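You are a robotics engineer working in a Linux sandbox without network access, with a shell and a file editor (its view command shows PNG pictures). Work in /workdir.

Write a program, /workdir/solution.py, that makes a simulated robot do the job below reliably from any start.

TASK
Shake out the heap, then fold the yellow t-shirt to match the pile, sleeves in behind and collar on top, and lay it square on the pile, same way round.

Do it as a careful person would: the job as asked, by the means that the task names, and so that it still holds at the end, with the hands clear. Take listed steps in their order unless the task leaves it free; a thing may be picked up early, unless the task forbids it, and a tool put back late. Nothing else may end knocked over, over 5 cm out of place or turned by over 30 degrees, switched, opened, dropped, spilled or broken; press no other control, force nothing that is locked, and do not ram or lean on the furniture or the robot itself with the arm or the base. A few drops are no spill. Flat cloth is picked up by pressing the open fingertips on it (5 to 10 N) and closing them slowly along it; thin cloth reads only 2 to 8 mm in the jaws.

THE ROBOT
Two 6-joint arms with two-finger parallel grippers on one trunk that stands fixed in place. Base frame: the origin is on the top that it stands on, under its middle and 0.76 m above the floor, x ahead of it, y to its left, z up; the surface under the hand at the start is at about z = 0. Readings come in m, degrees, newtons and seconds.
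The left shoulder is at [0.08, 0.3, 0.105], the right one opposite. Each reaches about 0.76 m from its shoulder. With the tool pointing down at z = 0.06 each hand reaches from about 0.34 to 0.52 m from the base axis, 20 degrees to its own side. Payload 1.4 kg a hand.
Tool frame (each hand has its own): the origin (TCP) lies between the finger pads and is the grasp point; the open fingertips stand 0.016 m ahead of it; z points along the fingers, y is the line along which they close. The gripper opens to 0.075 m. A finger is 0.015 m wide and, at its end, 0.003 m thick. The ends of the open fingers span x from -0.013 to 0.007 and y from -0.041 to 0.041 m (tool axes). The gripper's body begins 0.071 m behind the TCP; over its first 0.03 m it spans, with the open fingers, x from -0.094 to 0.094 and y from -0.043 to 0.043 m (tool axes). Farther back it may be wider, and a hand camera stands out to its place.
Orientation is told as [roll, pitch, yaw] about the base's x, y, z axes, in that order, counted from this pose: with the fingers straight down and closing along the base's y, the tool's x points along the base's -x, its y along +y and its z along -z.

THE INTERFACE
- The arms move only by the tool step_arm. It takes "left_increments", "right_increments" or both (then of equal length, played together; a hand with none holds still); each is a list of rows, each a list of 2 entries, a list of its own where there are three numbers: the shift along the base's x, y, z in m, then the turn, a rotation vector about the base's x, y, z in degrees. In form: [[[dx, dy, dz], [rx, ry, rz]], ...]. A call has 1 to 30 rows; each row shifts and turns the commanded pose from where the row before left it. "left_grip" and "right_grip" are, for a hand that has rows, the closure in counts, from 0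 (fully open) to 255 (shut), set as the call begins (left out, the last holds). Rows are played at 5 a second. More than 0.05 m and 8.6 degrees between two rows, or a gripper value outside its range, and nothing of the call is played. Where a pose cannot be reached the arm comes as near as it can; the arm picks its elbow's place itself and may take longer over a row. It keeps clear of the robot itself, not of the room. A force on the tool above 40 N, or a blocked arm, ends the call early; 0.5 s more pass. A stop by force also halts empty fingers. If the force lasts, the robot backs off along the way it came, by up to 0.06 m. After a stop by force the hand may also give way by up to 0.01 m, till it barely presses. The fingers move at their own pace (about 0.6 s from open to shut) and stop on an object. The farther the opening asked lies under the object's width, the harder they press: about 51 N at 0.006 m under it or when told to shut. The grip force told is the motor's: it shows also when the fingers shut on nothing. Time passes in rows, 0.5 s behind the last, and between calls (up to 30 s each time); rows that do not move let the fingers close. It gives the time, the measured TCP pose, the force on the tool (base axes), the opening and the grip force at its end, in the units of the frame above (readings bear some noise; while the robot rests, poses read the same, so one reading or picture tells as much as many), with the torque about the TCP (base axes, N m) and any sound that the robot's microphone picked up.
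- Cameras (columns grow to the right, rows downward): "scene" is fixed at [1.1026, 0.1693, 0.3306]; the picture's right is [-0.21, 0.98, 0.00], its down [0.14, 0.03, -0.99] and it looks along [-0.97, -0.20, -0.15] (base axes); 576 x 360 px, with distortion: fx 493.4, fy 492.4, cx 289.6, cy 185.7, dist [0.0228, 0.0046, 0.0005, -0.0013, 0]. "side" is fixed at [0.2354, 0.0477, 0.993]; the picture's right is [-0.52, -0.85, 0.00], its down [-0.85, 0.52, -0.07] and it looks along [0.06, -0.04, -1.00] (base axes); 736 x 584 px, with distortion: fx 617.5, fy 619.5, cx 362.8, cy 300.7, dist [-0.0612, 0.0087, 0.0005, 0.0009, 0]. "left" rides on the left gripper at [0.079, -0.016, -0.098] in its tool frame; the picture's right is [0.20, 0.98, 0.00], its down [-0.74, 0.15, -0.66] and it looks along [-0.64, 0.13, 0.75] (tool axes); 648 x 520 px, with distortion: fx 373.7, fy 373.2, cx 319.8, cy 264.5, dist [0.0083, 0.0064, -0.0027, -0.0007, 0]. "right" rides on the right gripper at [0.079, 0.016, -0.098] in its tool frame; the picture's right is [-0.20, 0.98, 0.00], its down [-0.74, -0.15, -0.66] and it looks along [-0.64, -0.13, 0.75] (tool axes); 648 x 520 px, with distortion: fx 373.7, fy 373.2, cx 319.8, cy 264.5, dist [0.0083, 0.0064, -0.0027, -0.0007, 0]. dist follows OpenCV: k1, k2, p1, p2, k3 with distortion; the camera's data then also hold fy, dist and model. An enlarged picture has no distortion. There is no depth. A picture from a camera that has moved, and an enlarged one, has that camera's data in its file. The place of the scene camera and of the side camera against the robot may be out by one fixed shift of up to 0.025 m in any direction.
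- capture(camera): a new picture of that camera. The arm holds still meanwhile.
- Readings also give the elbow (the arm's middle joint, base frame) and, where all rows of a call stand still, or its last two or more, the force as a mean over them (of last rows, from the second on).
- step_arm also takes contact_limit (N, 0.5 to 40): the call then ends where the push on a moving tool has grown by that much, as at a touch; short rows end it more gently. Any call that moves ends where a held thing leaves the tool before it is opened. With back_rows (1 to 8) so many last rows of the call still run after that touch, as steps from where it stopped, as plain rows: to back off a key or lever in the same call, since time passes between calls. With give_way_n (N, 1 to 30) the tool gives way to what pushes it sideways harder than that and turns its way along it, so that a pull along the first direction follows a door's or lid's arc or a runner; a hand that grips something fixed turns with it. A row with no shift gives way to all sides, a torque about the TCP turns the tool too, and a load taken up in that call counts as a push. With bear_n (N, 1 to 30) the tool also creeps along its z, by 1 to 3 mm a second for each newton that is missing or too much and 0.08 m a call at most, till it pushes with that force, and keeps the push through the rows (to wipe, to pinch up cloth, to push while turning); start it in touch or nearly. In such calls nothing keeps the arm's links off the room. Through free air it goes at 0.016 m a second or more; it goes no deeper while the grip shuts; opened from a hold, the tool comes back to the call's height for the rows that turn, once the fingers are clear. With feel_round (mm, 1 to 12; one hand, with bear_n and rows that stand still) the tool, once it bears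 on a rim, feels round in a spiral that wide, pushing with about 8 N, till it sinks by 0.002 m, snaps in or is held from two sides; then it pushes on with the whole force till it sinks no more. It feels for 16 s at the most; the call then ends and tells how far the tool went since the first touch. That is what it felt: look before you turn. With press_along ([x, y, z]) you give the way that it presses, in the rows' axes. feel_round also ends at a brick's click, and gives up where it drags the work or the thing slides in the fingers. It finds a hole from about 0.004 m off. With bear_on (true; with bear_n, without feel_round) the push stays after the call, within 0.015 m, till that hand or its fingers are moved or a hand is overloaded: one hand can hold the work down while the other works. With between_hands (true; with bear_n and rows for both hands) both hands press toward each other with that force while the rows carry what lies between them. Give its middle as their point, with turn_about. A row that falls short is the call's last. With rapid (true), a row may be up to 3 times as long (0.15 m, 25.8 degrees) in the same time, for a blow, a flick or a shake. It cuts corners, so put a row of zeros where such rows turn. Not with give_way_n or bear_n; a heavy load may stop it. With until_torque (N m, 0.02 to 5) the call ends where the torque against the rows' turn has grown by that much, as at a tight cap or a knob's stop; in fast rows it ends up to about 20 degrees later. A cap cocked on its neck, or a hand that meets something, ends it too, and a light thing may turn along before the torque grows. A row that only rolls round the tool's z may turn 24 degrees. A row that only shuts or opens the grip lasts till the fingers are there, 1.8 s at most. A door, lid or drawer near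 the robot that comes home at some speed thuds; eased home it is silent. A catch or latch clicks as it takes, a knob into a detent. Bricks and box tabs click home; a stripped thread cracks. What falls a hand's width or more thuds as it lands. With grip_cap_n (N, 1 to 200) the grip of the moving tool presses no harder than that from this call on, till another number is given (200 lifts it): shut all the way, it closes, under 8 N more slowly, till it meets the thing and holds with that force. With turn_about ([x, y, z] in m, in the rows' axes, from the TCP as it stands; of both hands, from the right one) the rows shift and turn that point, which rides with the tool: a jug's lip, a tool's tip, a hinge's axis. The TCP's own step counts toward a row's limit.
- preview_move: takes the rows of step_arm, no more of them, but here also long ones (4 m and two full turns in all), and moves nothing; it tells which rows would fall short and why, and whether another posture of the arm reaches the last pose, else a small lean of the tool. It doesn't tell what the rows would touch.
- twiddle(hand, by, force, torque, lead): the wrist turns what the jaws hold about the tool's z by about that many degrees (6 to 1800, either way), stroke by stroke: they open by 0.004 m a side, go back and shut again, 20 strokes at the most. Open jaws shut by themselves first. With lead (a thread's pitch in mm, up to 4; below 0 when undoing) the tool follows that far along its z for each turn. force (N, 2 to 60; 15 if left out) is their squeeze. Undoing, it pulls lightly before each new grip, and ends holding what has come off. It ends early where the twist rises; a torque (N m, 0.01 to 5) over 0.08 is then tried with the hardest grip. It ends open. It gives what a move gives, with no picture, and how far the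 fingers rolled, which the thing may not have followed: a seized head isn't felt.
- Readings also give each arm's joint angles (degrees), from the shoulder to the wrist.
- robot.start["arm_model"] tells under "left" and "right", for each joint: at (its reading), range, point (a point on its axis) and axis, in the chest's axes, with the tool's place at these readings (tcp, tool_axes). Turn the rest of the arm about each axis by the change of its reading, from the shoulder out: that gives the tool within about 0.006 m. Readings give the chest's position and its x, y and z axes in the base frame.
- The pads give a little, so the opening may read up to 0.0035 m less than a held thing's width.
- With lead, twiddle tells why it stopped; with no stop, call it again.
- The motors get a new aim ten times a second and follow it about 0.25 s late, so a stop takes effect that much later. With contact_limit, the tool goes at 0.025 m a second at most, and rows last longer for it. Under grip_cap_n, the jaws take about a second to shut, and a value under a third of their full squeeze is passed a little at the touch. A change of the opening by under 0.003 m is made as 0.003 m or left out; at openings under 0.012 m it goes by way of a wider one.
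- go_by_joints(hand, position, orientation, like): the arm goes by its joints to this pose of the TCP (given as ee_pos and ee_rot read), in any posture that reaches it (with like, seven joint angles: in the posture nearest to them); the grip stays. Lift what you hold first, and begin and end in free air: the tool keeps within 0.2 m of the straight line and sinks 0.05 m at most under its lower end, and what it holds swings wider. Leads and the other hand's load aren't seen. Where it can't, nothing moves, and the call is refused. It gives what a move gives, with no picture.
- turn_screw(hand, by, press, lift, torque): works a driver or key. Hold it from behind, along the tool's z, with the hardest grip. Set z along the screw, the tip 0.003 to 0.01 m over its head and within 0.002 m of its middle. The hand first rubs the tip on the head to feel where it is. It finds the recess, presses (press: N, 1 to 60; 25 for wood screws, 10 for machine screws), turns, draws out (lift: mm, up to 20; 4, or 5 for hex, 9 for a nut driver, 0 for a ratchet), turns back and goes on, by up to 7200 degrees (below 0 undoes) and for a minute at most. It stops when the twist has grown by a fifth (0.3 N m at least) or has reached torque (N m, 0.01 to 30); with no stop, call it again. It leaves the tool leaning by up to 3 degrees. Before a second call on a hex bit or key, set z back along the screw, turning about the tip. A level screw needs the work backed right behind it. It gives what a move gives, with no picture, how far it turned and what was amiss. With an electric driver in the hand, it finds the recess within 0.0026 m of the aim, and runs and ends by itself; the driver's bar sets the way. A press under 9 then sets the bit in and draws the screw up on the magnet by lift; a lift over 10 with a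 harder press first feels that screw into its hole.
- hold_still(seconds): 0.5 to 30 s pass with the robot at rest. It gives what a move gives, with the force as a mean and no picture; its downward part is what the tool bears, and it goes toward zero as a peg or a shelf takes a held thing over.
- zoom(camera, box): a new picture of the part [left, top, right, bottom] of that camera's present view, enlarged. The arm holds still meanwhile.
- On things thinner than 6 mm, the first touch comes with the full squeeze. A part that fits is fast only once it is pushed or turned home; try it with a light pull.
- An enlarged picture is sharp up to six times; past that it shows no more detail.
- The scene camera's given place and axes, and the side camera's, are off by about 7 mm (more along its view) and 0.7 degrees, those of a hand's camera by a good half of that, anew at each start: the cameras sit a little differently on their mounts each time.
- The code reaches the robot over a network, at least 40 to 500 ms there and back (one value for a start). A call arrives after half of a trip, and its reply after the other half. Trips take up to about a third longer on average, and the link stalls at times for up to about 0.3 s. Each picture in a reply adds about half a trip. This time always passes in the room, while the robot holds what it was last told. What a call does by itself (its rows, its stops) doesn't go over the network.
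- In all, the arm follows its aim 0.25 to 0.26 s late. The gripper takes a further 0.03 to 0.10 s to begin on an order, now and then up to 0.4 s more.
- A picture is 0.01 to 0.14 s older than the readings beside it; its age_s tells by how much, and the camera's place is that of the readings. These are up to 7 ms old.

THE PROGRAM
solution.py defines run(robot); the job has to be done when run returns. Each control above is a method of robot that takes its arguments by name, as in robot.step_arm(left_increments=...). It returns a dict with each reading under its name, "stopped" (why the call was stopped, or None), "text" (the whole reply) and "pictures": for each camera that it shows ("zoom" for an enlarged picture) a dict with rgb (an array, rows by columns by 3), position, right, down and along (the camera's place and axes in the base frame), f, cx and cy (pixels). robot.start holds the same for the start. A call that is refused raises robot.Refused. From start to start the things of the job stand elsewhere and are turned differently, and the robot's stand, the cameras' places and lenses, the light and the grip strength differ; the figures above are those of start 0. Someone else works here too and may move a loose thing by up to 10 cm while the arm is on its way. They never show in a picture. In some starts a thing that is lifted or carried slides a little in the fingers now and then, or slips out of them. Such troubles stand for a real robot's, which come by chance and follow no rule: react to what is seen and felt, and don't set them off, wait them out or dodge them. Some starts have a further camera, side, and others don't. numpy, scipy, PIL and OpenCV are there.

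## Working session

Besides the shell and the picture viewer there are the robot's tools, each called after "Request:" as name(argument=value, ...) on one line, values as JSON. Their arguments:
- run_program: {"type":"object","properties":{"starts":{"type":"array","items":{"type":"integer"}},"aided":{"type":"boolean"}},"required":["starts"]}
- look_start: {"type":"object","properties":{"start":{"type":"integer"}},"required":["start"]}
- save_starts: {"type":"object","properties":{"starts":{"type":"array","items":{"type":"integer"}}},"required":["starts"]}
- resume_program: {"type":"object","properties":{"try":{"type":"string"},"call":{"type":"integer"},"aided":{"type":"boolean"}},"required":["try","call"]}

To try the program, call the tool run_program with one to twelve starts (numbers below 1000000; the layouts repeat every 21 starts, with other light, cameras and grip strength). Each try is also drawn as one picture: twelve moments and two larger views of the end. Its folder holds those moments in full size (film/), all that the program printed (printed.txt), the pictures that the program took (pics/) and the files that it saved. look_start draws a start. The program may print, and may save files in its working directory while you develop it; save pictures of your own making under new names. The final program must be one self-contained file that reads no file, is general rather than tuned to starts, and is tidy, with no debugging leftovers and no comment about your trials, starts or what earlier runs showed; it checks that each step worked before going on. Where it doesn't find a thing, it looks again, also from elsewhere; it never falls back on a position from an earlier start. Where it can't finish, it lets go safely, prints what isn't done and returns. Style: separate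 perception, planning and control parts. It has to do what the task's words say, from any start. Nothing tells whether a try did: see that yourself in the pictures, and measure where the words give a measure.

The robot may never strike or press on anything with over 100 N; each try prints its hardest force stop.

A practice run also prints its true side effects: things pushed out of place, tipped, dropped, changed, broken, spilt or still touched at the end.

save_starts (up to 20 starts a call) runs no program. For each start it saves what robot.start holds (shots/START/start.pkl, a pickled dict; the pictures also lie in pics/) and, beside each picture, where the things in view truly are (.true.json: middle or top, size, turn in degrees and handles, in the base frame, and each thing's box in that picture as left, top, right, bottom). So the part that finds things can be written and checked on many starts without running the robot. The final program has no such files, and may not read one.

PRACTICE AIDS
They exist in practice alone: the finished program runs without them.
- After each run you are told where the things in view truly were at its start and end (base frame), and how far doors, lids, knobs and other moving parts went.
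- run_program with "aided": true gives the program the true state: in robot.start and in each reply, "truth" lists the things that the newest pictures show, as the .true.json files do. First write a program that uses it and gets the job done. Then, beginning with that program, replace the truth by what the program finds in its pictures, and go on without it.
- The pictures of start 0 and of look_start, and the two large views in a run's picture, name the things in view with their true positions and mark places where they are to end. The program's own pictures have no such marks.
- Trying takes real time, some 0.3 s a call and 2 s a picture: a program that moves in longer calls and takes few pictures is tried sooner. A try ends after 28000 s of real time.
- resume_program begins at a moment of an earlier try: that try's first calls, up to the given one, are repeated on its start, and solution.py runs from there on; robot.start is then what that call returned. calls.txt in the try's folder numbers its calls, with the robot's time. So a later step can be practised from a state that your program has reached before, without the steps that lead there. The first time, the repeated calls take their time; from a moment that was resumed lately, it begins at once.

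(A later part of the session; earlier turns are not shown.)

View /workdir/dev/out/m.png

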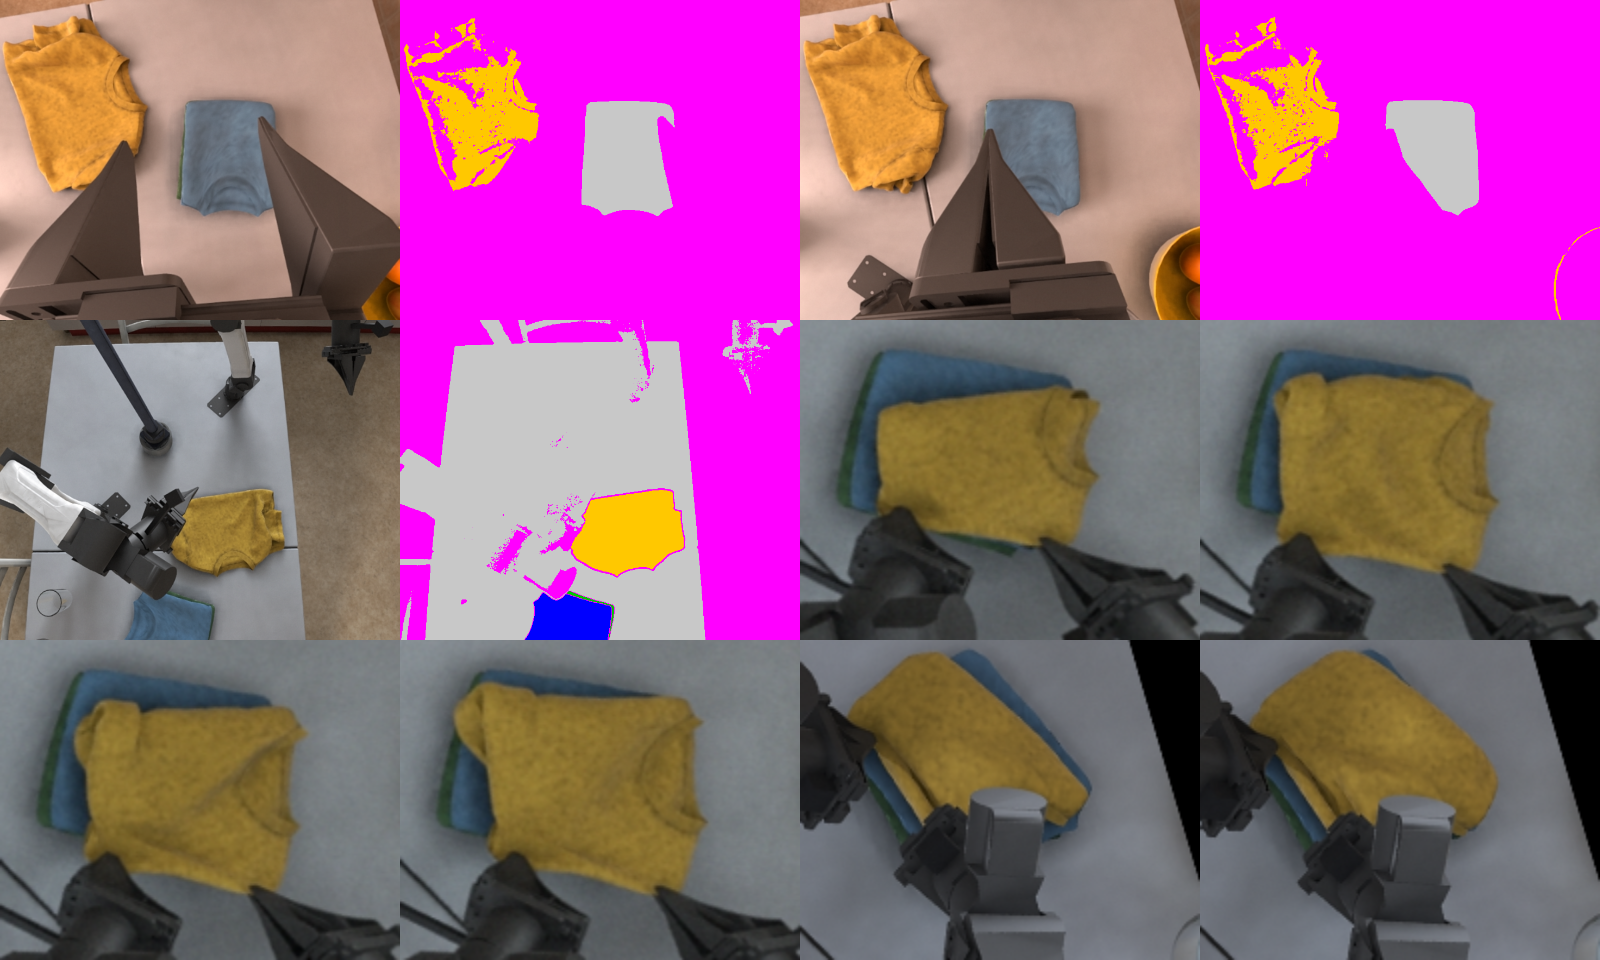

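```bash
cd /workdir/dev; wc -l src/*.py; cat src/b_perception.py
```

```text
  225 src/a_geometry.py
  657 src/b_perception.py
  496 src/c_planning.py
  252 src/d_control.py
  197 src/e_job.py
   93 src/z_hooks.py
 1920 total


# ======================================================================================
# Perception
# ======================================================================================

CELL = 0.002                                # the maps' grid; rows run along x, columns along y
MAP_ORIGIN, MAP_SHAPE = vec(-0.1, -0.7), (540, 700)
CLOTH_Z, HALVED_Z, FOLDED_Z = 0.004, 0.009, 0.022    # how high the cloth's edges lie, fold by fold

# Half the shirt's outline: u from the collar's tips toward the hem, t from the middle.
TOP_EDGE = [(0.015, 0), (0.012, 0.035), (0.0, 0.054), (0.010, 0.064), (0.037, 0.137)]
SLEEVE = [(0.037, 0.137), (0.066, 0.195), (0.102, 0.252), (0.188, 0.207), (0.185, 0.168)]
BODY = [(0.185, 0.168), (0.45, 0.153), (0.45, 0)]
SHIRT_LENGTH, HEM_HALF = BODY[1]
FOLDED = TOP_EDGE[:4] + [(0.022, 0.093), (0.213, 0.083), (0.222, 0.074), (0.223, 0)]
FOLDED_LENGTH, FOLDED_WIDTH, PILE_TOP = 0.223, 0.186, 0.042
FOLDED_MIDDLE = vec(FOLDED_LENGTH / 2, 0)

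COLLAR_LIKELY, COLLAR_SHOWS, COLLAR_SURE, FRONT_SHOWS = 2.3, 2.65, 3.05, 0.048
HEM_LIKELY, HEM_SHOWS = 1.0, 1.4
PILE_BERTH = 0.035

UNSEEN, OTHER, TABLE, SHIRT, PILE_BLUE, PILE_GREEN = range(6)


def mirrored(half):
    """Both halves of an outline that begins or ends on the middle line."""
    half = np.array(half, float)
    return np.vstack([half[::-1] * (1, -1), half])


SHIRT_OUTLINE = resample(mirrored(TOP_EDGE + SLEEVE[1:] + BODY[1:]), 0.006)
FOLDED_OUTLINE = resample(mirrored(FOLDED), 0.006)


def cell_of(xy):
    return (np.asarray(xy) - MAP_ORIGIN) / CELL


def place_of(cells):
    return np.asarray(cells) * CELL + MAP_ORIGIN


MAP_PLACES = place_of(np.moveaxis(np.indices(MAP_SHAPE), 0, -1)).astype(np.float32)


def sample(grid, xy):
    """A map's values at these places."""
    cells = np.moveaxis(cell_of(xy), -1, 0)
    return ndimage.map_coordinates(grid, cells, order=1, mode="nearest", output=np.float32)


def disc(radius):
    return cv2.getStructuringElement(cv2.MORPH_ELLIPSE, (2 * radius + 1,) * 2)


def grown(mask, radius):
    return cv2.dilate(mask.astype(np.uint8), disc(radius)) > 0


def opened(mask, radius):
    return cv2.morphologyEx(mask.astype(np.uint8), cv2.MORPH_OPEN, disc(radius)) > 0


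def closed(mask, radius):
    return cv2.morphologyEx(mask.astype(np.uint8), cv2.MORPH_CLOSE, disc(radius)) > 0


def depth_in(mask):
    """The distance from a mask's border in cells: positive inside, negative outside."""
    inside = cv2.distanceTransform(mask.astype(np.uint8), cv2.DIST_L2, 5)
    outside = cv2.distanceTransform((~mask).astype(np.uint8), cv2.DIST_L2, 5)
    return np.clip(np.where(mask, inside - 0.5, 0.5 - outside), -1e3, 1e3)


def border_of(mask):
    """The outer border of a mask's largest patch, as (row, column), in order."""
    contours = cv2.findContours(mask.astype(np.uint8), cv2.RETR_EXTERNAL, cv2.CHAIN_APPROX_NONE)[0]
    return max(contours, key=cv2.contourArea)[:, 0, ::-1].astype(float)


def classify(rgb):
    """What each pixel shows, by its colour against the grey of the table."""
    log = np.log(cv2.GaussianBlur(rgb, (0, 0), 0.7).astype(np.float32) + 6)
    red, yellow, light = log[..., 0] - log[..., 1], log[..., 1] - log[..., 2], log[..., 1]
    grey = (np.abs(red) < 0.15) & (yellow > -0.22) & (yellow < 0.12) & (light > math.log(95))
    if grey.mean() > 0.03:
        red, yellow = red - np.median(red[grey]), yellow - np.median(yellow[grey])
    labels = np.full(light.shape, OTHER, np.uint8)
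    labels[(np.abs(red) < 0.09) & (red + yellow < 0.13) & (yellow > -0.14)] = TABLE
    labels[(red < -0.2) & (yellow < -0.1)] = PILE_BLUE
    labels[(red < -0.17) & (yellow > 0.05)] = PILE_GREEN
    labels[(yellow > 0.58) & (red > 0.02) & (red < 0.5) & (yellow > 1.9 * red)] = SHIRT
    return labels


class View:
    """One picture, with the geometry that lays it on the table."""

    def __init__(self, name, picture, bodies=(), shift=(0, 0)):
        self.name, self.rgb = name, picture["rgb"]
        self.position = np.asarray(picture["position"], float)
        self.axes = np.array([picture[k] for k in ("right", "down", "along")], float)
        self.focal = vec(picture["f"], picture.get("fy") or picture["f"])
        self.centre = vec(picture["cx"], picture["cy"])
        dist = picture.get("dist")
        self.dist = np.zeros(5) if dist is None else np.asarray(dist, float)
        self.labels = classify(self.rgb)
        self.hide(bodies)
        self.position = self.position + at(shift, 0)

    def hide(self, bodies):
        """Marks as unseen what the robot's parts may cover, unless it is plainly cloth, and what is dark near them."""
        cover = np.zeros(self.labels.shape, np.uint8)
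        for body in bodies:
            body = body[(body - self.position) @ self.axes[2] > 0.02]
            if len(body) > 2:
                cv2.fillConvexPoly(cover, cv2.convexHull(self.pixels(body).astype(np.int32)), 1)
        light = self.rgb.max(2)
        dark = light < 0.45 * np.median(light[self.labels == TABLE]) if (self.labels == TABLE).any() else False
        near = depth_in(cover > 0) > -25
        self.labels[(self.labels < SHIRT) & ((cover > 0) | near & dark)] = UNSEEN

    def camera(self, change=None):
        """The camera's place and axes after a small turn (degrees) and shift."""
        if change is None:
            return self.position, self.axes
        turn = Rotation.from_rotvec(change[:3], degrees=True).as_matrix()
        return self.position + change[3:], self.axes @ turn.T

    def pixels(self, points, change=None):
        position, axes = self.camera(change)
        d = (points - position) @ axes.T
        depth = np.maximum(d[..., 2], 1e-3)
        x, y = np.clip(d[..., 0] / depth, -3, 3), np.clip(d[..., 1] / depth, -3, 3)
        k1, k2, p1, p2, _ = self.dist
        r2 = x * x + y * y
        scale = 1 + k1 * r2 + k2 * r2 * r2
        return np.stack([x * scale + 2 * p1 * x * y + p2 * (r2 + 2 * x * x),
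                         y * scale + 2 * p2 * x * y + p1 * (r2 + 2 * y * y)], -1) * self.focal + self.centre

    def rays(self, pixels):
        matrix = np.array([[self.focal[0], 0, self.centre[0]], [0, self.focal[1], self.centre[1]], [0, 0, 1]])
        flat = cv2.undistortPoints(np.asarray(pixels, float).reshape(-1, 1, 2), matrix, self.dist)[:, 0]
        return np.c_[flat, np.ones(len(flat))]

    def ground(self, rays, z, change=None):
        position, axes = self.camera(change)
        d = rays @ axes
        return position + d * ((z - position[2]) / np.minimum(d[:, 2], -0.05))[:, None]

    def laid(self, image, z, smooth=False):
        """An image of this picture's size, laid on the map at this height."""
        step = 10
        coarse = place_of(np.moveaxis(np.indices(np.array(MAP_SHAPE) // step), 0, -1) * step + (step - 1) / 2)
        uv = self.pixels(np.dstack([coarse, np.full(coarse.shape[:2], z)])).astype(np.float32)
        uv = cv2.resize(uv, MAP_SHAPE[::-1], interpolation=cv2.INTER_LINEAR)
        return cv2.remap(image, uv[..., 0], uv[..., 1], cv2.INTER_LINEAR if smooth else cv2.INTER_NEAREST)

    def steepness(self):
        """For each cell of the map, the sine of the angle under which the camera sees it."""
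        return self.position[2] / np.hypot(norm(MAP_PLACES - self.position[:2]), self.position[2])


def patch_near(mask, place, least_area):
    """The patch of a mask that lies nearest to a place, or None."""
    count, index, stats, centres = cv2.connectedComponentsWithStats(opened(mask, 1).astype(np.uint8))
    large = [k for k in range(1, count) if stats[k, cv2.CC_STAT_AREA] * CELL ** 2 >= least_area]
    if not large:
        return None
    return index == min(large, key=lambda k: norm(place_of(centres[k, ::-1]) - place))


def shirt_in(labels, place):
    """The shirt's silhouette on a map of labels: the yellow patch near the place, holes filled."""
    patch = patch_near(closed(labels == SHIRT, 2), place, 0.006)
    if patch is None or norm(MAP_PLACES[patch].mean(0) - place) > 0.42:
        return None
    return ndimage.binary_fill_holes(patch)


def align(views, place, z):
    """Corrects the hand cameras' poses so that all views agree on the shirt's outline."""
    marks = []
    for view in views:
        labels = view.laid(view.labels, z)
        shirt = shirt_in(labels, place)
        if shirt is None:
            continue
        known = ~grown(labels == UNSEEN, 3)
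        border = border_of(shirt).astype(int)
        border = border[known[tuple(border.T)]][::4]
        if len(border) > 15:
            rays = view.rays(view.pixels(np.c_[place_of(border), np.full(len(border), z)]))
            marks.append((view, rays, depth_in(shirt) * CELL, known.astype(np.float32)))
    loose = [view for view, *_ in marks if view.name in HANDS]
    if len(marks) < 2:
        return
    spread = vec(2.5, 2.5, 2.5, 0.006, 0.006, 0.006)

    def misfit(x, scale):
        change = {view: x[6 * k:6 * k + 6] * spread for k, view in enumerate(loose)}
        terms = [x]
        for view, rays, _, _ in marks:
            points = view.ground(rays, z, change.get(view))
            for other, _, depth, known in marks:
                if other is not view:
                    position, axes = other.camera(change.get(other))
                    seen_at = other.ground((points - position) @ axes.T, z)[:, :2]
                    gap = (sample(depth, seen_at) - CELL / 2) / scale
                    terms.append(np.arctan(gap) * sample(known, seen_at))
        return np.concatenate(terms)

    x = np.zeros(6 * len(loose))
    for scale in (0.02, 0.005):
        x = optimize.least_squares(misfit, x + 1e-3, args=(scale,), max_nfev=10,
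                                   jac=lambda x, scale: slopes(misfit, x, scale)).x
    for k, view in enumerate(loose):
        view.position, view.axes = view.camera(x[6 * k:6 * k + 6] * spread)


def slopes(function, x, *args):
    here = function(x, *args)
    return np.stack([(function(x + 0.02 * e, *args) - here) / 0.02 for e in np.eye(len(x))], -1)


class Scene:
    """The views of one moment, merged into a map of the table."""

    def __init__(self, views, place, z=CLOTH_Z):
        self.views, self.z = views, z
        self.labels, self.light = self.merged(z)
        self.shirt = shirt_in(self.labels, place)
        if self.shirt is not None:
            self.depth = depth_in(self.shirt) * CELL
            self.points = MAP_PLACES[self.shirt].astype(float)
            self.centre, self.area = self.points.mean(0), len(self.points) * CELL ** 2
            self.border = place_of(border_of(self.shirt))
            self.seen = sample(grown(self.labels == UNSEEN, 3), self.border) < 0.5

    def merged(self, z):
        """Labels and brightness at this height, each cell from the view that sees it best."""
        labels, light = np.zeros(MAP_SHAPE, np.uint8), np.zeros(MAP_SHAPE, np.float32)
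        best = np.zeros(MAP_SHAPE)
        for view in self.views:
            own = view.laid(view.labels, z)
            merit = np.where(own == UNSEEN, 0, view.steepness() + (view.name == "side"))
            better = merit > best
            labels[better], best[better] = own[better], merit[better]
            light[better] = view.laid(view.rgb.mean(2).astype(np.float32), z, smooth=True)[better]
        return labels, light

    def whole(self):
        return self.shirt is not None and self.seen.mean() > 0.985


def smooth_border(scene):
    """The silhouette's border in even steps of one cell."""
    border = ndimage.gaussian_filter1d(scene.border, 1.0, axis=0, mode="wrap")
    return resample(np.vstack([border, border[:1]]), CELL)[:-1]


Corner = namedtuple("Corner", "merit place edges")


def corners_of(scene, reach=0.028):
    """The silhouette's sharp corners, each with the directions of its two edges."""
    border, n = smooth_border(scene), int(reach / CELL)
    back, ahead = np.roll(border, n, 0) - border, np.roll(border, -n, 0) - border
    cosine = (back * ahead).sum(1) / (norm(back) * norm(ahead) + 1e-9)
    crooked = np.zeros(len(border))
    for sign, chord in ((1, back), (-1, ahead)):
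        for k in range(3, n - 1, 2):
            d = np.roll(border, sign * k, 0) - border
            off = np.abs(d[:, 0] * chord[:, 1] - d[:, 1] * chord[:, 0]) / (norm(chord) + 1e-9)
            crooked = np.maximum(crooked, off)
    convex = sample(scene.depth, border + (back + ahead) / 3) > 0
    seen = sample(grown(scene.labels == UNSEEN, 4), border) < 0.5
    merit = np.minimum(cosine, 0.05) - 90 * crooked + 6 * norm(border - scene.centre)
    peaks = (cosine == ndimage.maximum_filter1d(cosine, n, mode="wrap")) & (cosine > -0.7) & convex & seen
    return [Corner(merit[i], border[i], (angle_of(back[i]), angle_of(ahead[i]))) for i in np.flatnonzero(peaks)]


Collar = namedtuple("Collar", "frame merit front")


def inward_along(scene, border):
    """For each place of the silhouette's border, the direction into the cloth."""
    onward = np.roll(border, -2, 0) - np.roll(border, 2, 0)
    inward = onward[:, ::-1] * (1, -1) / (norm(onward)[:, None] + 1e-9)
    return inward * np.sign(np.mean(sample(scene.depth, border + 0.006 * inward)))


def find_collar(scene):
    """The stretch of the silhouette's border that is most like the collar: a hollow arc between
    two tips, with a seam behind it."""
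    border, shade = smooth_border(scene), shade_of(scene.light, scene.shirt)
    inward = inward_along(scene, border)
    middle = (np.roll(border, 6, 0) + np.roll(border, -6, 0)) / 2
    pointed = np.clip(((middle - border) * inward).sum(1) / 0.005, 0, 1)
    seams = np.array([sample(shade, border + d * inward) for d in np.arange(0.009, 0.0165, 0.0015)])
    best = (-math.inf, None)
    for length in range(34, 64, 2):
        index = (np.arange(len(border))[:, None] + np.arange(length + 1)) % len(border)
        arcs = border[index] - border[index[:, :1]]
        width = norm(arcs[:, -1])[:, None] + 1e-9
        along = arcs[:, -1] / width
        across = along[:, ::-1] * (1, -1)
        across *= np.sign((across * inward[index[:, length // 2]]).sum(1))[:, None]
        bow = 1 - (2 * np.einsum("npi,ni->np", arcs, along) / width - 1) ** 2
        offset = np.einsum("npi,ni->np", arcs, across)
        hollow = (offset * bow).sum(1) / ((bow * bow).sum(1) + 1e-9)
        rough = (offset - hollow[:, None] * bow).std(1)
        seam = np.percentile(seams[:, index[:, 7:-7]], 35, axis=2).max(0)
        merit = (np.clip(seam / 0.03, -1, 1.3) + np.minimum(hollow / 0.01, 1) - np.maximum(hollow - 0.022, 0) / 0.01
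                 + 0.6 * (pointed[index[:, 0]] + pointed[index[:, -1]]) - rough / 0.003)
        i = merit.argmax()
        if merit[i] > best[0]:
            best = (merit[i], Frame(border[index[i, [0, -1]]].mean(0), angle_of(across[i])))
    merit, frame = best
    return Collar(frame, merit, neckline_strength(shade, frame))
< truncated lines 331-379 >
...seen, the misfit there, and
    whether its neckline bears the direction out."""
    depth, known = depth_in(mask) * CELL, (~grown(hidden, 3)).astype(np.float32)

    def frame_at(x):
        return Frame(Frame(x[:2] * 0.01, x[2] * 3).world(-FOLDED_MIDDLE), x[2] * 3)

    def gaps(x):
        outline = frame_at(x).world(FOLDED_OUTLINE)
        seen = sample(known, outline)
        return np.r_[np.arctan(sample(depth, outline) / 0.008) * seen, 0.6 * (1 - seen)]

    shade, fits = shade_of(light, mask), []
    for angle in angles:
        fit = optimize.least_squares(gaps, vec(*MAP_PLACES[mask].mean(0) * 100, angle / 3),
                                     jac=lambda x: slopes(gaps, x), max_nfev=15)
        fits.append((fit.cost, frame_at(fit.x)))
    fits = [(cost, frame, neckline_strength(shade, frame)) for cost, frame in sorted(fits, key=lambda f: f[0])[:6]]
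    _, frame, neckline = min(fits, key=lambda fit: fit[0] - 500 * min(fit[2], 0.04))
    outline = frame.world(FOLDED_OUTLINE)
    seen = sample(known, outline) > 0.5
    misfit = np.abs(sample(depth, outline[seen])).mean() if seen.any() else math.inf
    return Folded(frame, seen.mean(), misfit, neckline > 0.025)


def find_pile(scene):
    """The pile's top shirt, or None."""
    labels, light = scene.merged(PILE_TOP - 0.004)
    top = patch_near(closed(labels == PILE_BLUE, 2), vec(0.35, 0), 0.012)
    if top is None:
        return None
    return find_folded(ndimage.binary_fill_holes(top), (labels == UNSEEN) | (labels == SHIRT), light)


def shade_of(light, mask, sizes=(0.8, 4)):
    """How much darker each cell of a garment is than the cloth around it; the sizes are in cells."""
    inner = (~grown(~mask, 2)).astype(np.float32)
    log = np.log(light + 5)
    near, far = (cv2.GaussianBlur(log * inner, (0, 0), s) / (cv2.GaussianBlur(inner, (0, 0), s) + 1e-4)
                 for s in sizes)
    return (far - near) * inner


def neckline_strength(shade, frame, asides=(-0.008, -0.004, 0, 0.004, 0.008)):
    """How plainly the deep front neckline shows below the collar's tips at this frame."""
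    a = np.radians(np.linspace(-62, 62, 30))
    depth, width, aside = (g[..., None] for g in np.meshgrid(
        np.arange(0.046, 0.076, 0.002), (0.044, 0.05, 0.056, 0.062, 0.068), asides))
    arcs = np.stack([depth * np.cos(a), width * np.sin(a) + aside], -1)
    return float(np.median(sample(shade, frame.world(arcs)), -1).max())


def border_place(scene, start, toward, length):
    """The place that far along the silhouette's border from a start."""
    border = smooth_border(scene)
    i = norm(border - start).argmin()
    sense = 1 if (border[(i + 8) % len(border)] - border[i - 8]) @ toward > 0 else -1
    return border[(i + sense * round(length / CELL)) % len(border)]


def inward_at(scene, place):
    """The direction in which one gets deepest into the silhouette from a place."""
    ways = np.array([unit(angle) for angle in range(0, 360, 15)])
    return ways[sample(scene.depth, place + 0.015 * ways).argmax()]


def filling(outline, step=0.01):
    """Points that fill an outline evenly."""
    outline = np.asarray(outline, np.float32)
    grid = np.stack(np.meshgrid(*(np.arange(lo + step / 2, hi, step)
                                  for lo, hi in zip(outline.min(0), outline.max(0)))), -1).reshape(-1, 2)
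    return grid[[cv2.pointPolygonTest(outline, tuple(map(float, p)), False) > 0 for p in grid]]


def extent(points, frame, side, stations):
    """How far points reach to one side of a frame's middle line, at stations along it."""
    u, t = frame.local(points).T
    return np.array([(side * t[np.abs(u - station) < 0.005]).max(initial=0) for station in stations])


def line_through(x, y):
    """The slope and the offset of the line that suits most of the points."""
    i, j = np.triu_indices(len(x), len(x) // 3)
    slope = np.median((y[j] - y[i]) / (x[j] - x[i]))
    return vec(slope, np.median(y - slope * x))


Laid = namedtuple("Laid", "frame length waist whole rumpled")


def lying_length(scene, frame):
    u, t = frame.local(scene.points).T
    return min(u[np.abs(t - lane) < 0.012].max(initial=0) for lane in (-0.05, 0, 0.05))


def wrinkles_on(scene, frame, end, half):
    """How plainly wrinkles show on the chest, down to a distance from the collar and so far to each side."""
    chest = frame.world(filling(mirrored([(0.08, half), (end, half)]), 0.004))
    return np.percentile(np.abs(sample(shade_of(scene.light, scene.shirt, (1.5, 6)), chest)), 97)


def find_laid(scene, collar):
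    """The shirt as it lies open: its frame and length; how far it reaches to the narrower side at
    half its length; the share of the body that is there; and how plainly wrinkles show on the chest."""
    frame = Frame(collar.frame.origin, angle_of(scene.centre - collar.frame.origin))
    for _ in range(3):
        stations = np.arange(0.22, max(lying_length(scene, frame) - 0.045, 0.3), 0.01)
        left, right = (extent(scene.points, frame, side, stations) for side in (1, -1))
        frame = Frame(frame.origin, frame.angle + math.degrees(np.median((left - right) / 2 / stations)))
    length = lying_length(scene, frame)
    body = BODY_FILLING[BODY_FILLING[:, 0] < length]
    return Laid(frame, length, min(extent(scene.points, frame, side, [SHIRT_LENGTH / 2])[0] for side in (1, -1)),
                np.mean(sample(scene.depth, frame.world(body)) > -0.004) if len(body) else 0,
                wrinkles_on(scene, frame, 0.26, 0.1))


BODY_FILLING = filling(mirrored(TOP_EDGE[:4] + [(0.03, 0.1), (0.2, 0.145), (SHIRT_LENGTH, 0.135), (SHIRT_LENGTH, 0)]))
Package = namedtuple("Package", "frame length width stray misfit bare neck rumpled")


def find_package(scene, angle):
    """The folded shirt on the pile: its frame, set about its middle as that of the pile is; its size; the
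    most by which anything sticks out; how far its outline is from that of the pile's shirts; how wide a
    strip of the pile it leaves bare; how far its neck lies off its middle; and how plainly wrinkles show.
    Where its outline is hidden it is taken to be as wished."""
    hidden = scene.labels == UNSEEN
    folded = find_folded(scene.shirt, hidden, scene.light, [angle])
    wished = resample(FOLDED_OUTLINE, CELL)
    border = np.vstack([folded.frame.local(scene.border[scene.seen]),
                        wished[sample(grown(hidden, 3), folded.frame.world(wished)) > 0.5]])
    low, high = np.percentile(border, (2, 98), axis=0)
    stray = np.abs(np.percentile(border, (0, 100), axis=0) - np.percentile(border, (5, 95), axis=0)).max()
    frame = Frame(folded.frame.world((low + high) / 2 - FOLDED_MIDDLE), folded.frame.angle)
    pile = opened(scene.merged(PILE_TOP - 0.01)[0] == PILE_BLUE, 2) & (norm(MAP_PLACES - scene.centre) < 0.25)
    return Package(frame, *(high - low), stray, folded.misfit, max(depth_in(pile).max(), 0) * 2 * CELL,
                   find_neck(shade_of(scene.light, scene.shirt), frame)[0], wrinkles_on(scene, frame, 0.2, 0.062))


Halved = namedtuple("Halved", "frame length flanks crooked neckline rumpled")


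def find_neck(shade, frame):
    """How far the front neckline lies to the left of a frame's middle line, and how plainly it shows."""
    asides = np.arange(-0.04, 0.041, 0.002)
    strengths = [max(neckline_strength(shade, Frame(frame.world((u, aside)), frame.angle), (0,)) for u in (-0.02, 0, 0.02))
                 for aside in asides]
    return asides[np.argmax(ndimage.gaussian_filter1d(strengths, 1.5))] * (max(strengths) > FRONT_SHOWS), max(strengths)


def find_halved(scene, angle):
    """The shirt with its lower half behind its upper one, lying at about this angle: its frame, set about
    its middle as that of the pile is; its length; how far its crease runs to each side of the collar;
    how crooked that is; and how plainly the neckline shows, and wrinkles on the chest."""
    frame, lanes = Frame(scene.centre, angle).ahead(-0.12), np.arange(-0.11, 0.111, 0.005)
    for _ in range(4):
        crease = extent(scene.points, Frame(frame.origin, frame.angle - 90), 1, -lanes)
        slope, offset = line_through(lanes, crease)
        crooked = np.percentile(np.abs(crease - offset - slope * lanes), 90)
        frame = Frame(frame.world((offset - FOLDED_LENGTH, 0)), frame.angle - math.degrees(math.atan(slope)))
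        flanks = vec(*(extent(scene.points, frame, side, [FOLDED_LENGTH - 0.018])[0] for side in (1, -1)))
        frame = Frame(frame.world((0, (flanks[0] - flanks[1]) / 2)), frame.angle)
    u, t = frame.local(scene.points).T
    length = FOLDED_LENGTH - u[np.abs(t) < 0.09].min(initial=FOLDED_LENGTH) - CELL
    aside, neckline = find_neck(shade_of(scene.light, scene.shirt), frame)
    return Halved(Frame(frame.world(((FOLDED_LENGTH - length) / 2, aside)), frame.angle), length,
                  flanks.mean() + vec(-aside, aside), crooked, neckline, wrinkles_on(scene, frame, 0.2, 0.1))


def well_halved(halved, strict):
    leeway = 1 if strict else 1.5
    return (abs(halved.length - FOLDED_LENGTH) < 0.022 * leeway and halved.crooked < 0.012 * leeway
            and halved.rumpled < 0.13 * leeway and halved.flanks.min() > 0.11 and halved.neckline > FRONT_SHOWS)


def overhang(labels, places, outward):
    """How far the shirt reaches beyond these places of the pile's edge; not a number where that is
    hidden, or where it falls short and the pile does not show in its stead."""
    steps = np.arange(-0.07, 0.071, CELL)
    probes = places[:, None] + steps[:, None] * outward
    cloth, hidden, pile = (sample(mask, probes) > 0.5 for mask in (
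        opened(labels == SHIRT, 1), grown(labels == UNSEEN, 4), opened(labels >= PILE_BLUE, 1)))
    last = (cloth * np.arange(len(steps))).max(1)
    beyond = np.arange(len(steps)) - last[:, None]
    unsure = (hidden & (beyond >= 0) & (beyond < 4)).any(1) & (steps[last] < 0.01)
    unsure |= ~(pile & (beyond > 0) & (beyond < 6)).any(1) & (steps[last] < -0.012)
    return np.where(unsure, np.nan, steps[last])


Overhangs = namedtuple("Overhangs", "far near crease collar neck")
STATIONS, LANES = np.linspace(0.04, 0.2, 16), np.linspace(-0.066, 0.066, 12)


def find_overhangs(scene, pile, side):
    """How far the folded shirt's edges lie beyond those of the pile: the far side and the near one, from
    the collar on; the crease and the collar's end, from the far side on; and how far its neck lies
    toward the near side."""
    half = np.interp(STATIONS, *np.array(FOLDED[4:6]).T)
    sides = [overhang(scene.labels, pile.world(np.c_[STATIONS, sign * half]), sign * pile.axes[1]) for sign in (-side, side)]
    ends = [overhang(scene.labels, pile.world([(u, side * t) for t in LANES]), sign * pile.axes[0])
            for u, sign in ((FOLDED_LENGTH, 1), (0.008, -1))]
    return Overhangs(*sides, *ends, side * find_neck(shade_of(scene.light, scene.labels == SHIRT), pile)[0])


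def worst_of(overhangs):
    """How far a folded shirt is from lying as those of the pile do: over 1 if it is too far."""
    edges = np.abs(overhangs.far), overhangs.near, np.abs(overhangs.crease), np.abs(overhangs.collar) - 0.006
    return max(abs(overhangs.neck), *(np.sort(np.nan_to_num(edge))[-2] for edge in edges)) / 0.022


def untidiness(package, pile):
    """How far a folded shirt is from being like those of the pile and square on it: over 1 if it is too far."""
    return max(abs(package.length - FOLDED_LENGTH) / 0.025, abs(package.width - FOLDED_WIDTH) / 0.027,
               package.stray / 0.016, package.misfit / 0.008, package.bare / 0.03, abs(package.neck) / 0.03,
               package.rumpled / 0.145, norm(package.frame.world(FOLDED_MIDDLE) - pile.world(FOLDED_MIDDLE)) / 0.04,
               abs(wrap(package.frame.angle - pile.angle)) / 12)


def folded_mask(frame):
    mask = np.zeros(MAP_SHAPE, np.uint8)
    cv2.fillPoly(mask, [np.round(cell_of(frame.world(FOLDED_OUTLINE))[:, ::-1]).astype(np.int32)], 1)
    return mask > 0


def offset_seen(scene, view, place, sag):
    """How far a close view shows the cloth near a place from where the scene has it, and the misfit left."""
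    half, search, band = 60, 25, 0.008
    labels = view.laid(view.labels, scene.z + sag)
    near = np.clip(depth_in(closed(labels == SHIRT, 2)) * CELL, -band, band)
    spread = 0.03 + 0.5 * max(sample(scene.depth, place[None])[0], 0)
    weight = (~grown(labels == UNSEEN, 4) * np.where(np.abs(near) < band, 1, 0.1)
              * np.exp(-0.5 * (norm(MAP_PLACES - place) / spread) ** 2))
    row, column = np.round(cell_of(place)).astype(int)

    def window(grid, size):
        return cv2.getRectSubPix(grid.astype(np.float32), (2 * size + 1,) * 2, (float(column), float(row)))

    weight = window(weight, half)
    cost = cv2.matchTemplate(window(np.clip(scene.depth, -band, band), half + search), window(near, half),
                             cv2.TM_SQDIFF, mask=np.sqrt(weight)) / (weight.sum() + 1e-6)
    offsets = (search - np.moveaxis(np.indices(cost.shape), 0, -1)) * CELL
    best = np.unravel_index((cost + 4e-6 * np.log1p((norm(offsets) / 0.012) ** 2)).argmin(), cost.shape)
    return offsets[best], math.sqrt(max(cost[best], 0))


class Room:
    """What is known of the table: where its top ends and where the pile and other things stand."""

    def __init__(self):
        self.labels = np.zeros(MAP_SHAPE, np.uint8)
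        self.edge = self.pile = None

    def learn(self, scene):
        fresh = scene.labels != UNSEEN
        if scene.shirt is not None:
            fresh &= ~grown(scene.shirt, 4)
        self.labels[fresh] = scene.labels[fresh]
        self._measure()

    def learn_pile(self, frame):
        self.labels[folded_mask(frame)] = PILE_BLUE
        self._measure()

    def _measure(self):
        beyond = opened(closed((self.labels == OTHER) | (self.labels == SHIRT), 2), 10)
        self.edge = -depth_in(beyond) * CELL
        self.pile = -depth_in(opened(closed(self.labels >= PILE_BLUE, 3), 5)) * CELL

    def pile_place(self):
        return MAP_PLACES[self.pile < 0].mean(0) if (self.pile < 0).any() else None

    def free(self, places):
        """Whether the fingers can be set on the table at these places."""
        return (sample(self.edge, places) > 0.015) & (sample(self.pile, places) > PILE_BERTH)

    def ground(self, place):
        """The height of what cloth lies on at a place."""
        return PILE_TOP * (sample(self.pile, place[None])[0] < -0.01)

    def cramped(self, places):
        """How badly the pile or the table's edge is in the way of fingers at these places."""
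        return ((np.maximum(PILE_BERTH + 0.015 - sample(self.pile, places), 0) / 0.01) ** 2
                + (np.clip(0.03 - sample(self.edge, places), 0, 0.1) / 0.015) ** 2)

    def hazard(self, places):
        """How bad it is for cloth to lie at these places."""
        return (np.clip((0.015 - sample(self.edge, places)) / 0.03, 0, 4)
                + 1.5 * np.clip((0.015 - sample(self.pile, places)) / 0.03, 0, 2))
```

```bash
cd /workdir/dev; cat src/e_job.py
```

```text
# ======================================================================================
# The job
# ======================================================================================

PATIENCE, TIME_LIMIT = 520, 760             # till when a poor fold is done over, and till when anything is
SMOOTH = 0.09                               # the most that wrinkles may show on the chest, at first
BUNDLE, SPREAD = 0.053, 0.075               # the area of a shirt that has not opened, and of one that has
LAY_BARS = (0.7, 0.8, 0.95, 1.15)           # how square the shirt must lie to be let go, try by try


def facing(places, turned_over=None):
    """Two places of an edge, left and right as one looks into the cloth, in the order for the left hand
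    and the right one: so that the shirt is turned over or not, or as they are nearest if that is None."""
    if turned_over is None:
        turned_over = places[0][1] < places[1][1]
    return places[::-1] if turned_over else places


class Job:
    def __init__(self, robot):
        self.arms = Arms(robot)
        self.eyes = Eyes(robot, self.arms)
        self.room = self.eyes.room
        self.history = ["heap"]
        self.scene = self.halving_goal = self.pile = None
        self.held = None                    # where the hands last let go
        self.back_up = True                 # which face is up, as far as can be told
        self.looked_again = False

    def patient(self):
        return self.arms.time() < PATIENCE

    def take(self, move):
        """Pinches the cloth at the move's grips, as the hands' cameras correct them. Gives the paths on
        which to carry it, or None if it is not in the hands."""
        arms, hands = self.arms, list(move.paths)
        if not arms.hover(move.paths, move.opening):
            return None
        offsets = self.eyes.offsets(self.scene, {hand: path[GRIP, :2] for hand, path in move.paths.items()})
        self.looked_again = offsets is None and not self.looked_again
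        if self.looked_again:
            return None
        offsets = offsets or {hand: np.zeros(2) for hand in hands}
        grips = {hand: path[GRIP] + way(offsets[hand], 0, 0) for hand, path in move.paths.items()}
        arms.pinch(grips, LIGHT)
        if not arms.holding(hands, move.thick):
            missed = {hand: grips[hand] + way(0.01 * inward_at(self.scene, move.paths[hand][GRIP, :2]), 0, 0)
                      for hand in hands if not arms.holding([hand], move.thick)}
            arms.play({hand: [pose_of(raised(grip, 0.03))] for hand, grip in missed.items()}, move.opening + 0.01, pause=2)
            arms.pinch(missed, FIRM)
        if not arms.holding(hands):
            arms.release({hand: path[GRIP::-1] for hand, path in move.paths.items()}, move.opening)
            return None
        sags = {hand: np.clip(arms.pose(hand).tip[2] - grip[2] - 0.006, -0.005, 0.01) for hand, grip in grips.items()}
        return {hand: path[GRIP + 1:RELEASE + 1] + move.rides * way(offsets[hand], sags[hand], 0)
                for hand, path in move.paths.items()}

    def lay_square(self, down):
        """Lays the hanging shirt on the pile, and lifts it and lays it again till it lies square. False
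        if it does not, with the hands up again."""
        aim = np.zeros((3, 2))
        for bar in LAY_BARS:
            paths = aimed(down, self.room, self.pile, aim)
            held = self.arms.carry(paths)
            overhangs = find_overhangs(self.eyes.glance(PILE_TOP + FOLDED_Z), self.pile, near_side(self.pile))
            if worst_of(overhangs) < bar and held or bar == LAY_BARS[-1] and not self.patient():
                return True
            if not self.arms.carry(backward(paths)):
                break
            aim = corrected(aim, overhangs)
        return False

    def perform(self, name, move):
        """Carries out a move and looks at what came of it; False if the cloth was not taken."""
        arms, paths = self.arms, self.take(move)
        if paths is None:
            self.scene = self.eyes.look(self.scene.z)
            return False
        up, down = parted(paths)
        exits, z = {hand: path[RELEASE:] for hand, path in move.paths.items()}, move.z
        if move.aloft == GO_ON:
            arms.carry(paths)
        elif move.aloft != AIM:
            if arms.carry(up) and move.aloft == SHAKE:
                arms.shake(list(paths))
            arms.carry(down)
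        elif not (arms.carry(up) and self.lay_square(down)):
            arms.carry(backward(up))
            name, exits, z = "halve", {hand: path[GRIP::-1] for hand, path in move.paths.items()}, HALVED_Z
        arms.release(exits, move.opening)
        self.history.append(name)
        self.back_up = name == "ends" or self.back_up != move.flips
        self.held = np.mean([path[0, :2] for path in exits.values()], 0)
        self.eyes.shirt_place = (self.eyes.shirt_place + self.held) / 2
        self.scene = self.eyes.look(z)
        return True

    def collar(self):
        """The collar, if it shows, and what it tells of the face that is up. Less is asked of it where
        the last move should have brought it to light."""
        collar, last = find_collar(self.scene), self.history[-1]
        expected = last in ("halve", "wrap") or last == "hem" and abs(wrap(collar.frame.angle)) > 135
        if collar.merit < (COLLAR_LIKELY if expected else COLLAR_SHOWS):
            return None
        if not faces_robot(collar) and (collar.front > FRONT_SHOWS or collar.merit > COLLAR_SURE):
            self.back_up = bool(collar.front < FRONT_SHOWS)
        return collar

    def sleeve_shakes(self, down):
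        for ends in sleeve_edges(self.scene, self.room, down, self.history[-1] == "halve"):
            yield "sleeves", plan_shake(self.scene, self.room, facing(ends), BY_SLEEVES)

    def spreading_moves(self, collar):
        """The shakes that may get the shirt flatter, most promising first, each with its name. It is
        shaken by the sleeves and by the hem in turn, and by a side if that leaves the wrong face up."""
        scene, room, last = self.scene, self.room, self.history[-1]
        if last == "draw":
            yield from (("ends", plan_shake(scene, room, facing(ends), BY_TOP)) for ends in end_edges(scene, room))
        if last == "draw" or scene.area < BUNDLE:
            return
        edges = find_edges(scene, collar) if scene.area > SPREAD else []
        hem = edges[0] if edges and edges[0].merit > HEM_SHOWS else None
        fresh = [edge for edge in edges[:3] if norm(edge.ends.mean(0) - self.held) > 0.12]
        if hem and fresh and hem is fresh[0]:
            yield "hem", plan_shake(scene, room, facing(widened(scene, hem), self.back_up), BY_HEM)
        if hem and last != "flank" and self.back_up == (last == "hem"):
            for places, angle in flank_edges(scene, hem):
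                yield "flank", plan_shake(scene, room, facing(places), BY_HEM, angle)
        if last == "hem" or collar and last != "sleeves":
            down = collar.frame.angle if collar and collar.merit > COLLAR_SURE else angle_of(
                self.held - scene.centre if last == "hem" else scene.centre - collar.frame.origin)
            yield from self.sleeve_shakes(down)
        if last != "hem":
            yield from (("hem", plan_shake(scene, room, facing(widened(scene, edge)), BY_HEM))
                        for edge in fresh if edge.merit > HEM_LIKELY)
        if last == "ends":
            yield from (("sleeves", plan_shake(scene, room, facing(pair), BY_TOP)) for pair in tip_edges(scene, room))

    def lies_open(self, collar):
        """The shirt as it lies, if it is shaken out, front up and smooth enough to fold; else None."""
        if collar is None or collar.front < FRONT_SHOWS:
            return None
        laid = find_laid(self.scene, collar)
        smooth = laid.rumpled < SMOOTH + 0.025 * self.history[-5:].count("hem")
        long = laid.length > (0.425 if faces_robot(collar) else 0.37)
        return laid if smooth and long and laid.whole > 0.94 and laid.waist > 0.105 else None

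    def moves(self):
        """The moves that may bring the job on from how the shirt lies, best first, each with its name."""
        scene, room, last = self.scene, self.room, self.history[-1]
        corners, favoured = corners_of(scene), vec(*{"heap": (0, 0), "draw": (-4, 5)}.get(last, (-4, -5)))
        collar = self.collar()
        if last == "halve":
            halved = find_halved(scene, self.halving_goal.angle)
            if well_halved(halved, self.patient()):
                self.pile = self.eyes.find_pile(scene)
                yield "wrap", plan_wrap(room, halved, self.pile)
            if halved.neckline > FRONT_SHOWS:
                self.back_up = False
                yield from self.sleeve_shakes(halved.frame.angle)
        if last in ("halve", "wrap"):
            corners += collar_tips(collar) if collar else []
            favoured = -6 * (self.pile if last == "wrap" else self.halving_goal).axes[0]
        elif last != "heap":
            laid = self.lies_open(collar)
            if laid:
                self.halving_goal = halving_place(room, laid)
                yield "halve", plan_halve(room, laid, self.halving_goal)
            yield from self.spreading_moves(collar)
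        yield "draw", plan_draw(scene, room, corners, favoured, GO_ON if last == "heap" else SHAKE)

    def done(self):
        """Whether the shirt lies neatly folded and square on the pile."""
        if self.history[-1] != "wrap" or self.scene.z < PILE_TOP:
            return False
        return untidiness(find_package(self.eyes.inspect(self.scene), self.pile.angle), self.pile) < 1

    def do(self):
        self.scene, misses = self.eyes.look(survey=True), 0
        while not self.done():
            if self.arms.time() > (PATIENCE if self.history[-1] == "wrap" else TIME_LIMIT):
                raise Unfinished("the t-shirt does not lie neatly on the pile")
            moves = (option for option in self.moves() if option[1])
            choice = next(itertools.islice(moves, misses // 2, None), None)
            if choice is None and not misses:
                raise Unfinished("the hands cannot get at the t-shirt")
            misses = 0 if choice is None or self.perform(*choice) else misses + 1


def run(robot):
    job = Job(robot)
    try:
        job.do()
    except Unfinished as reason:
        print("Not done:", reason)
```

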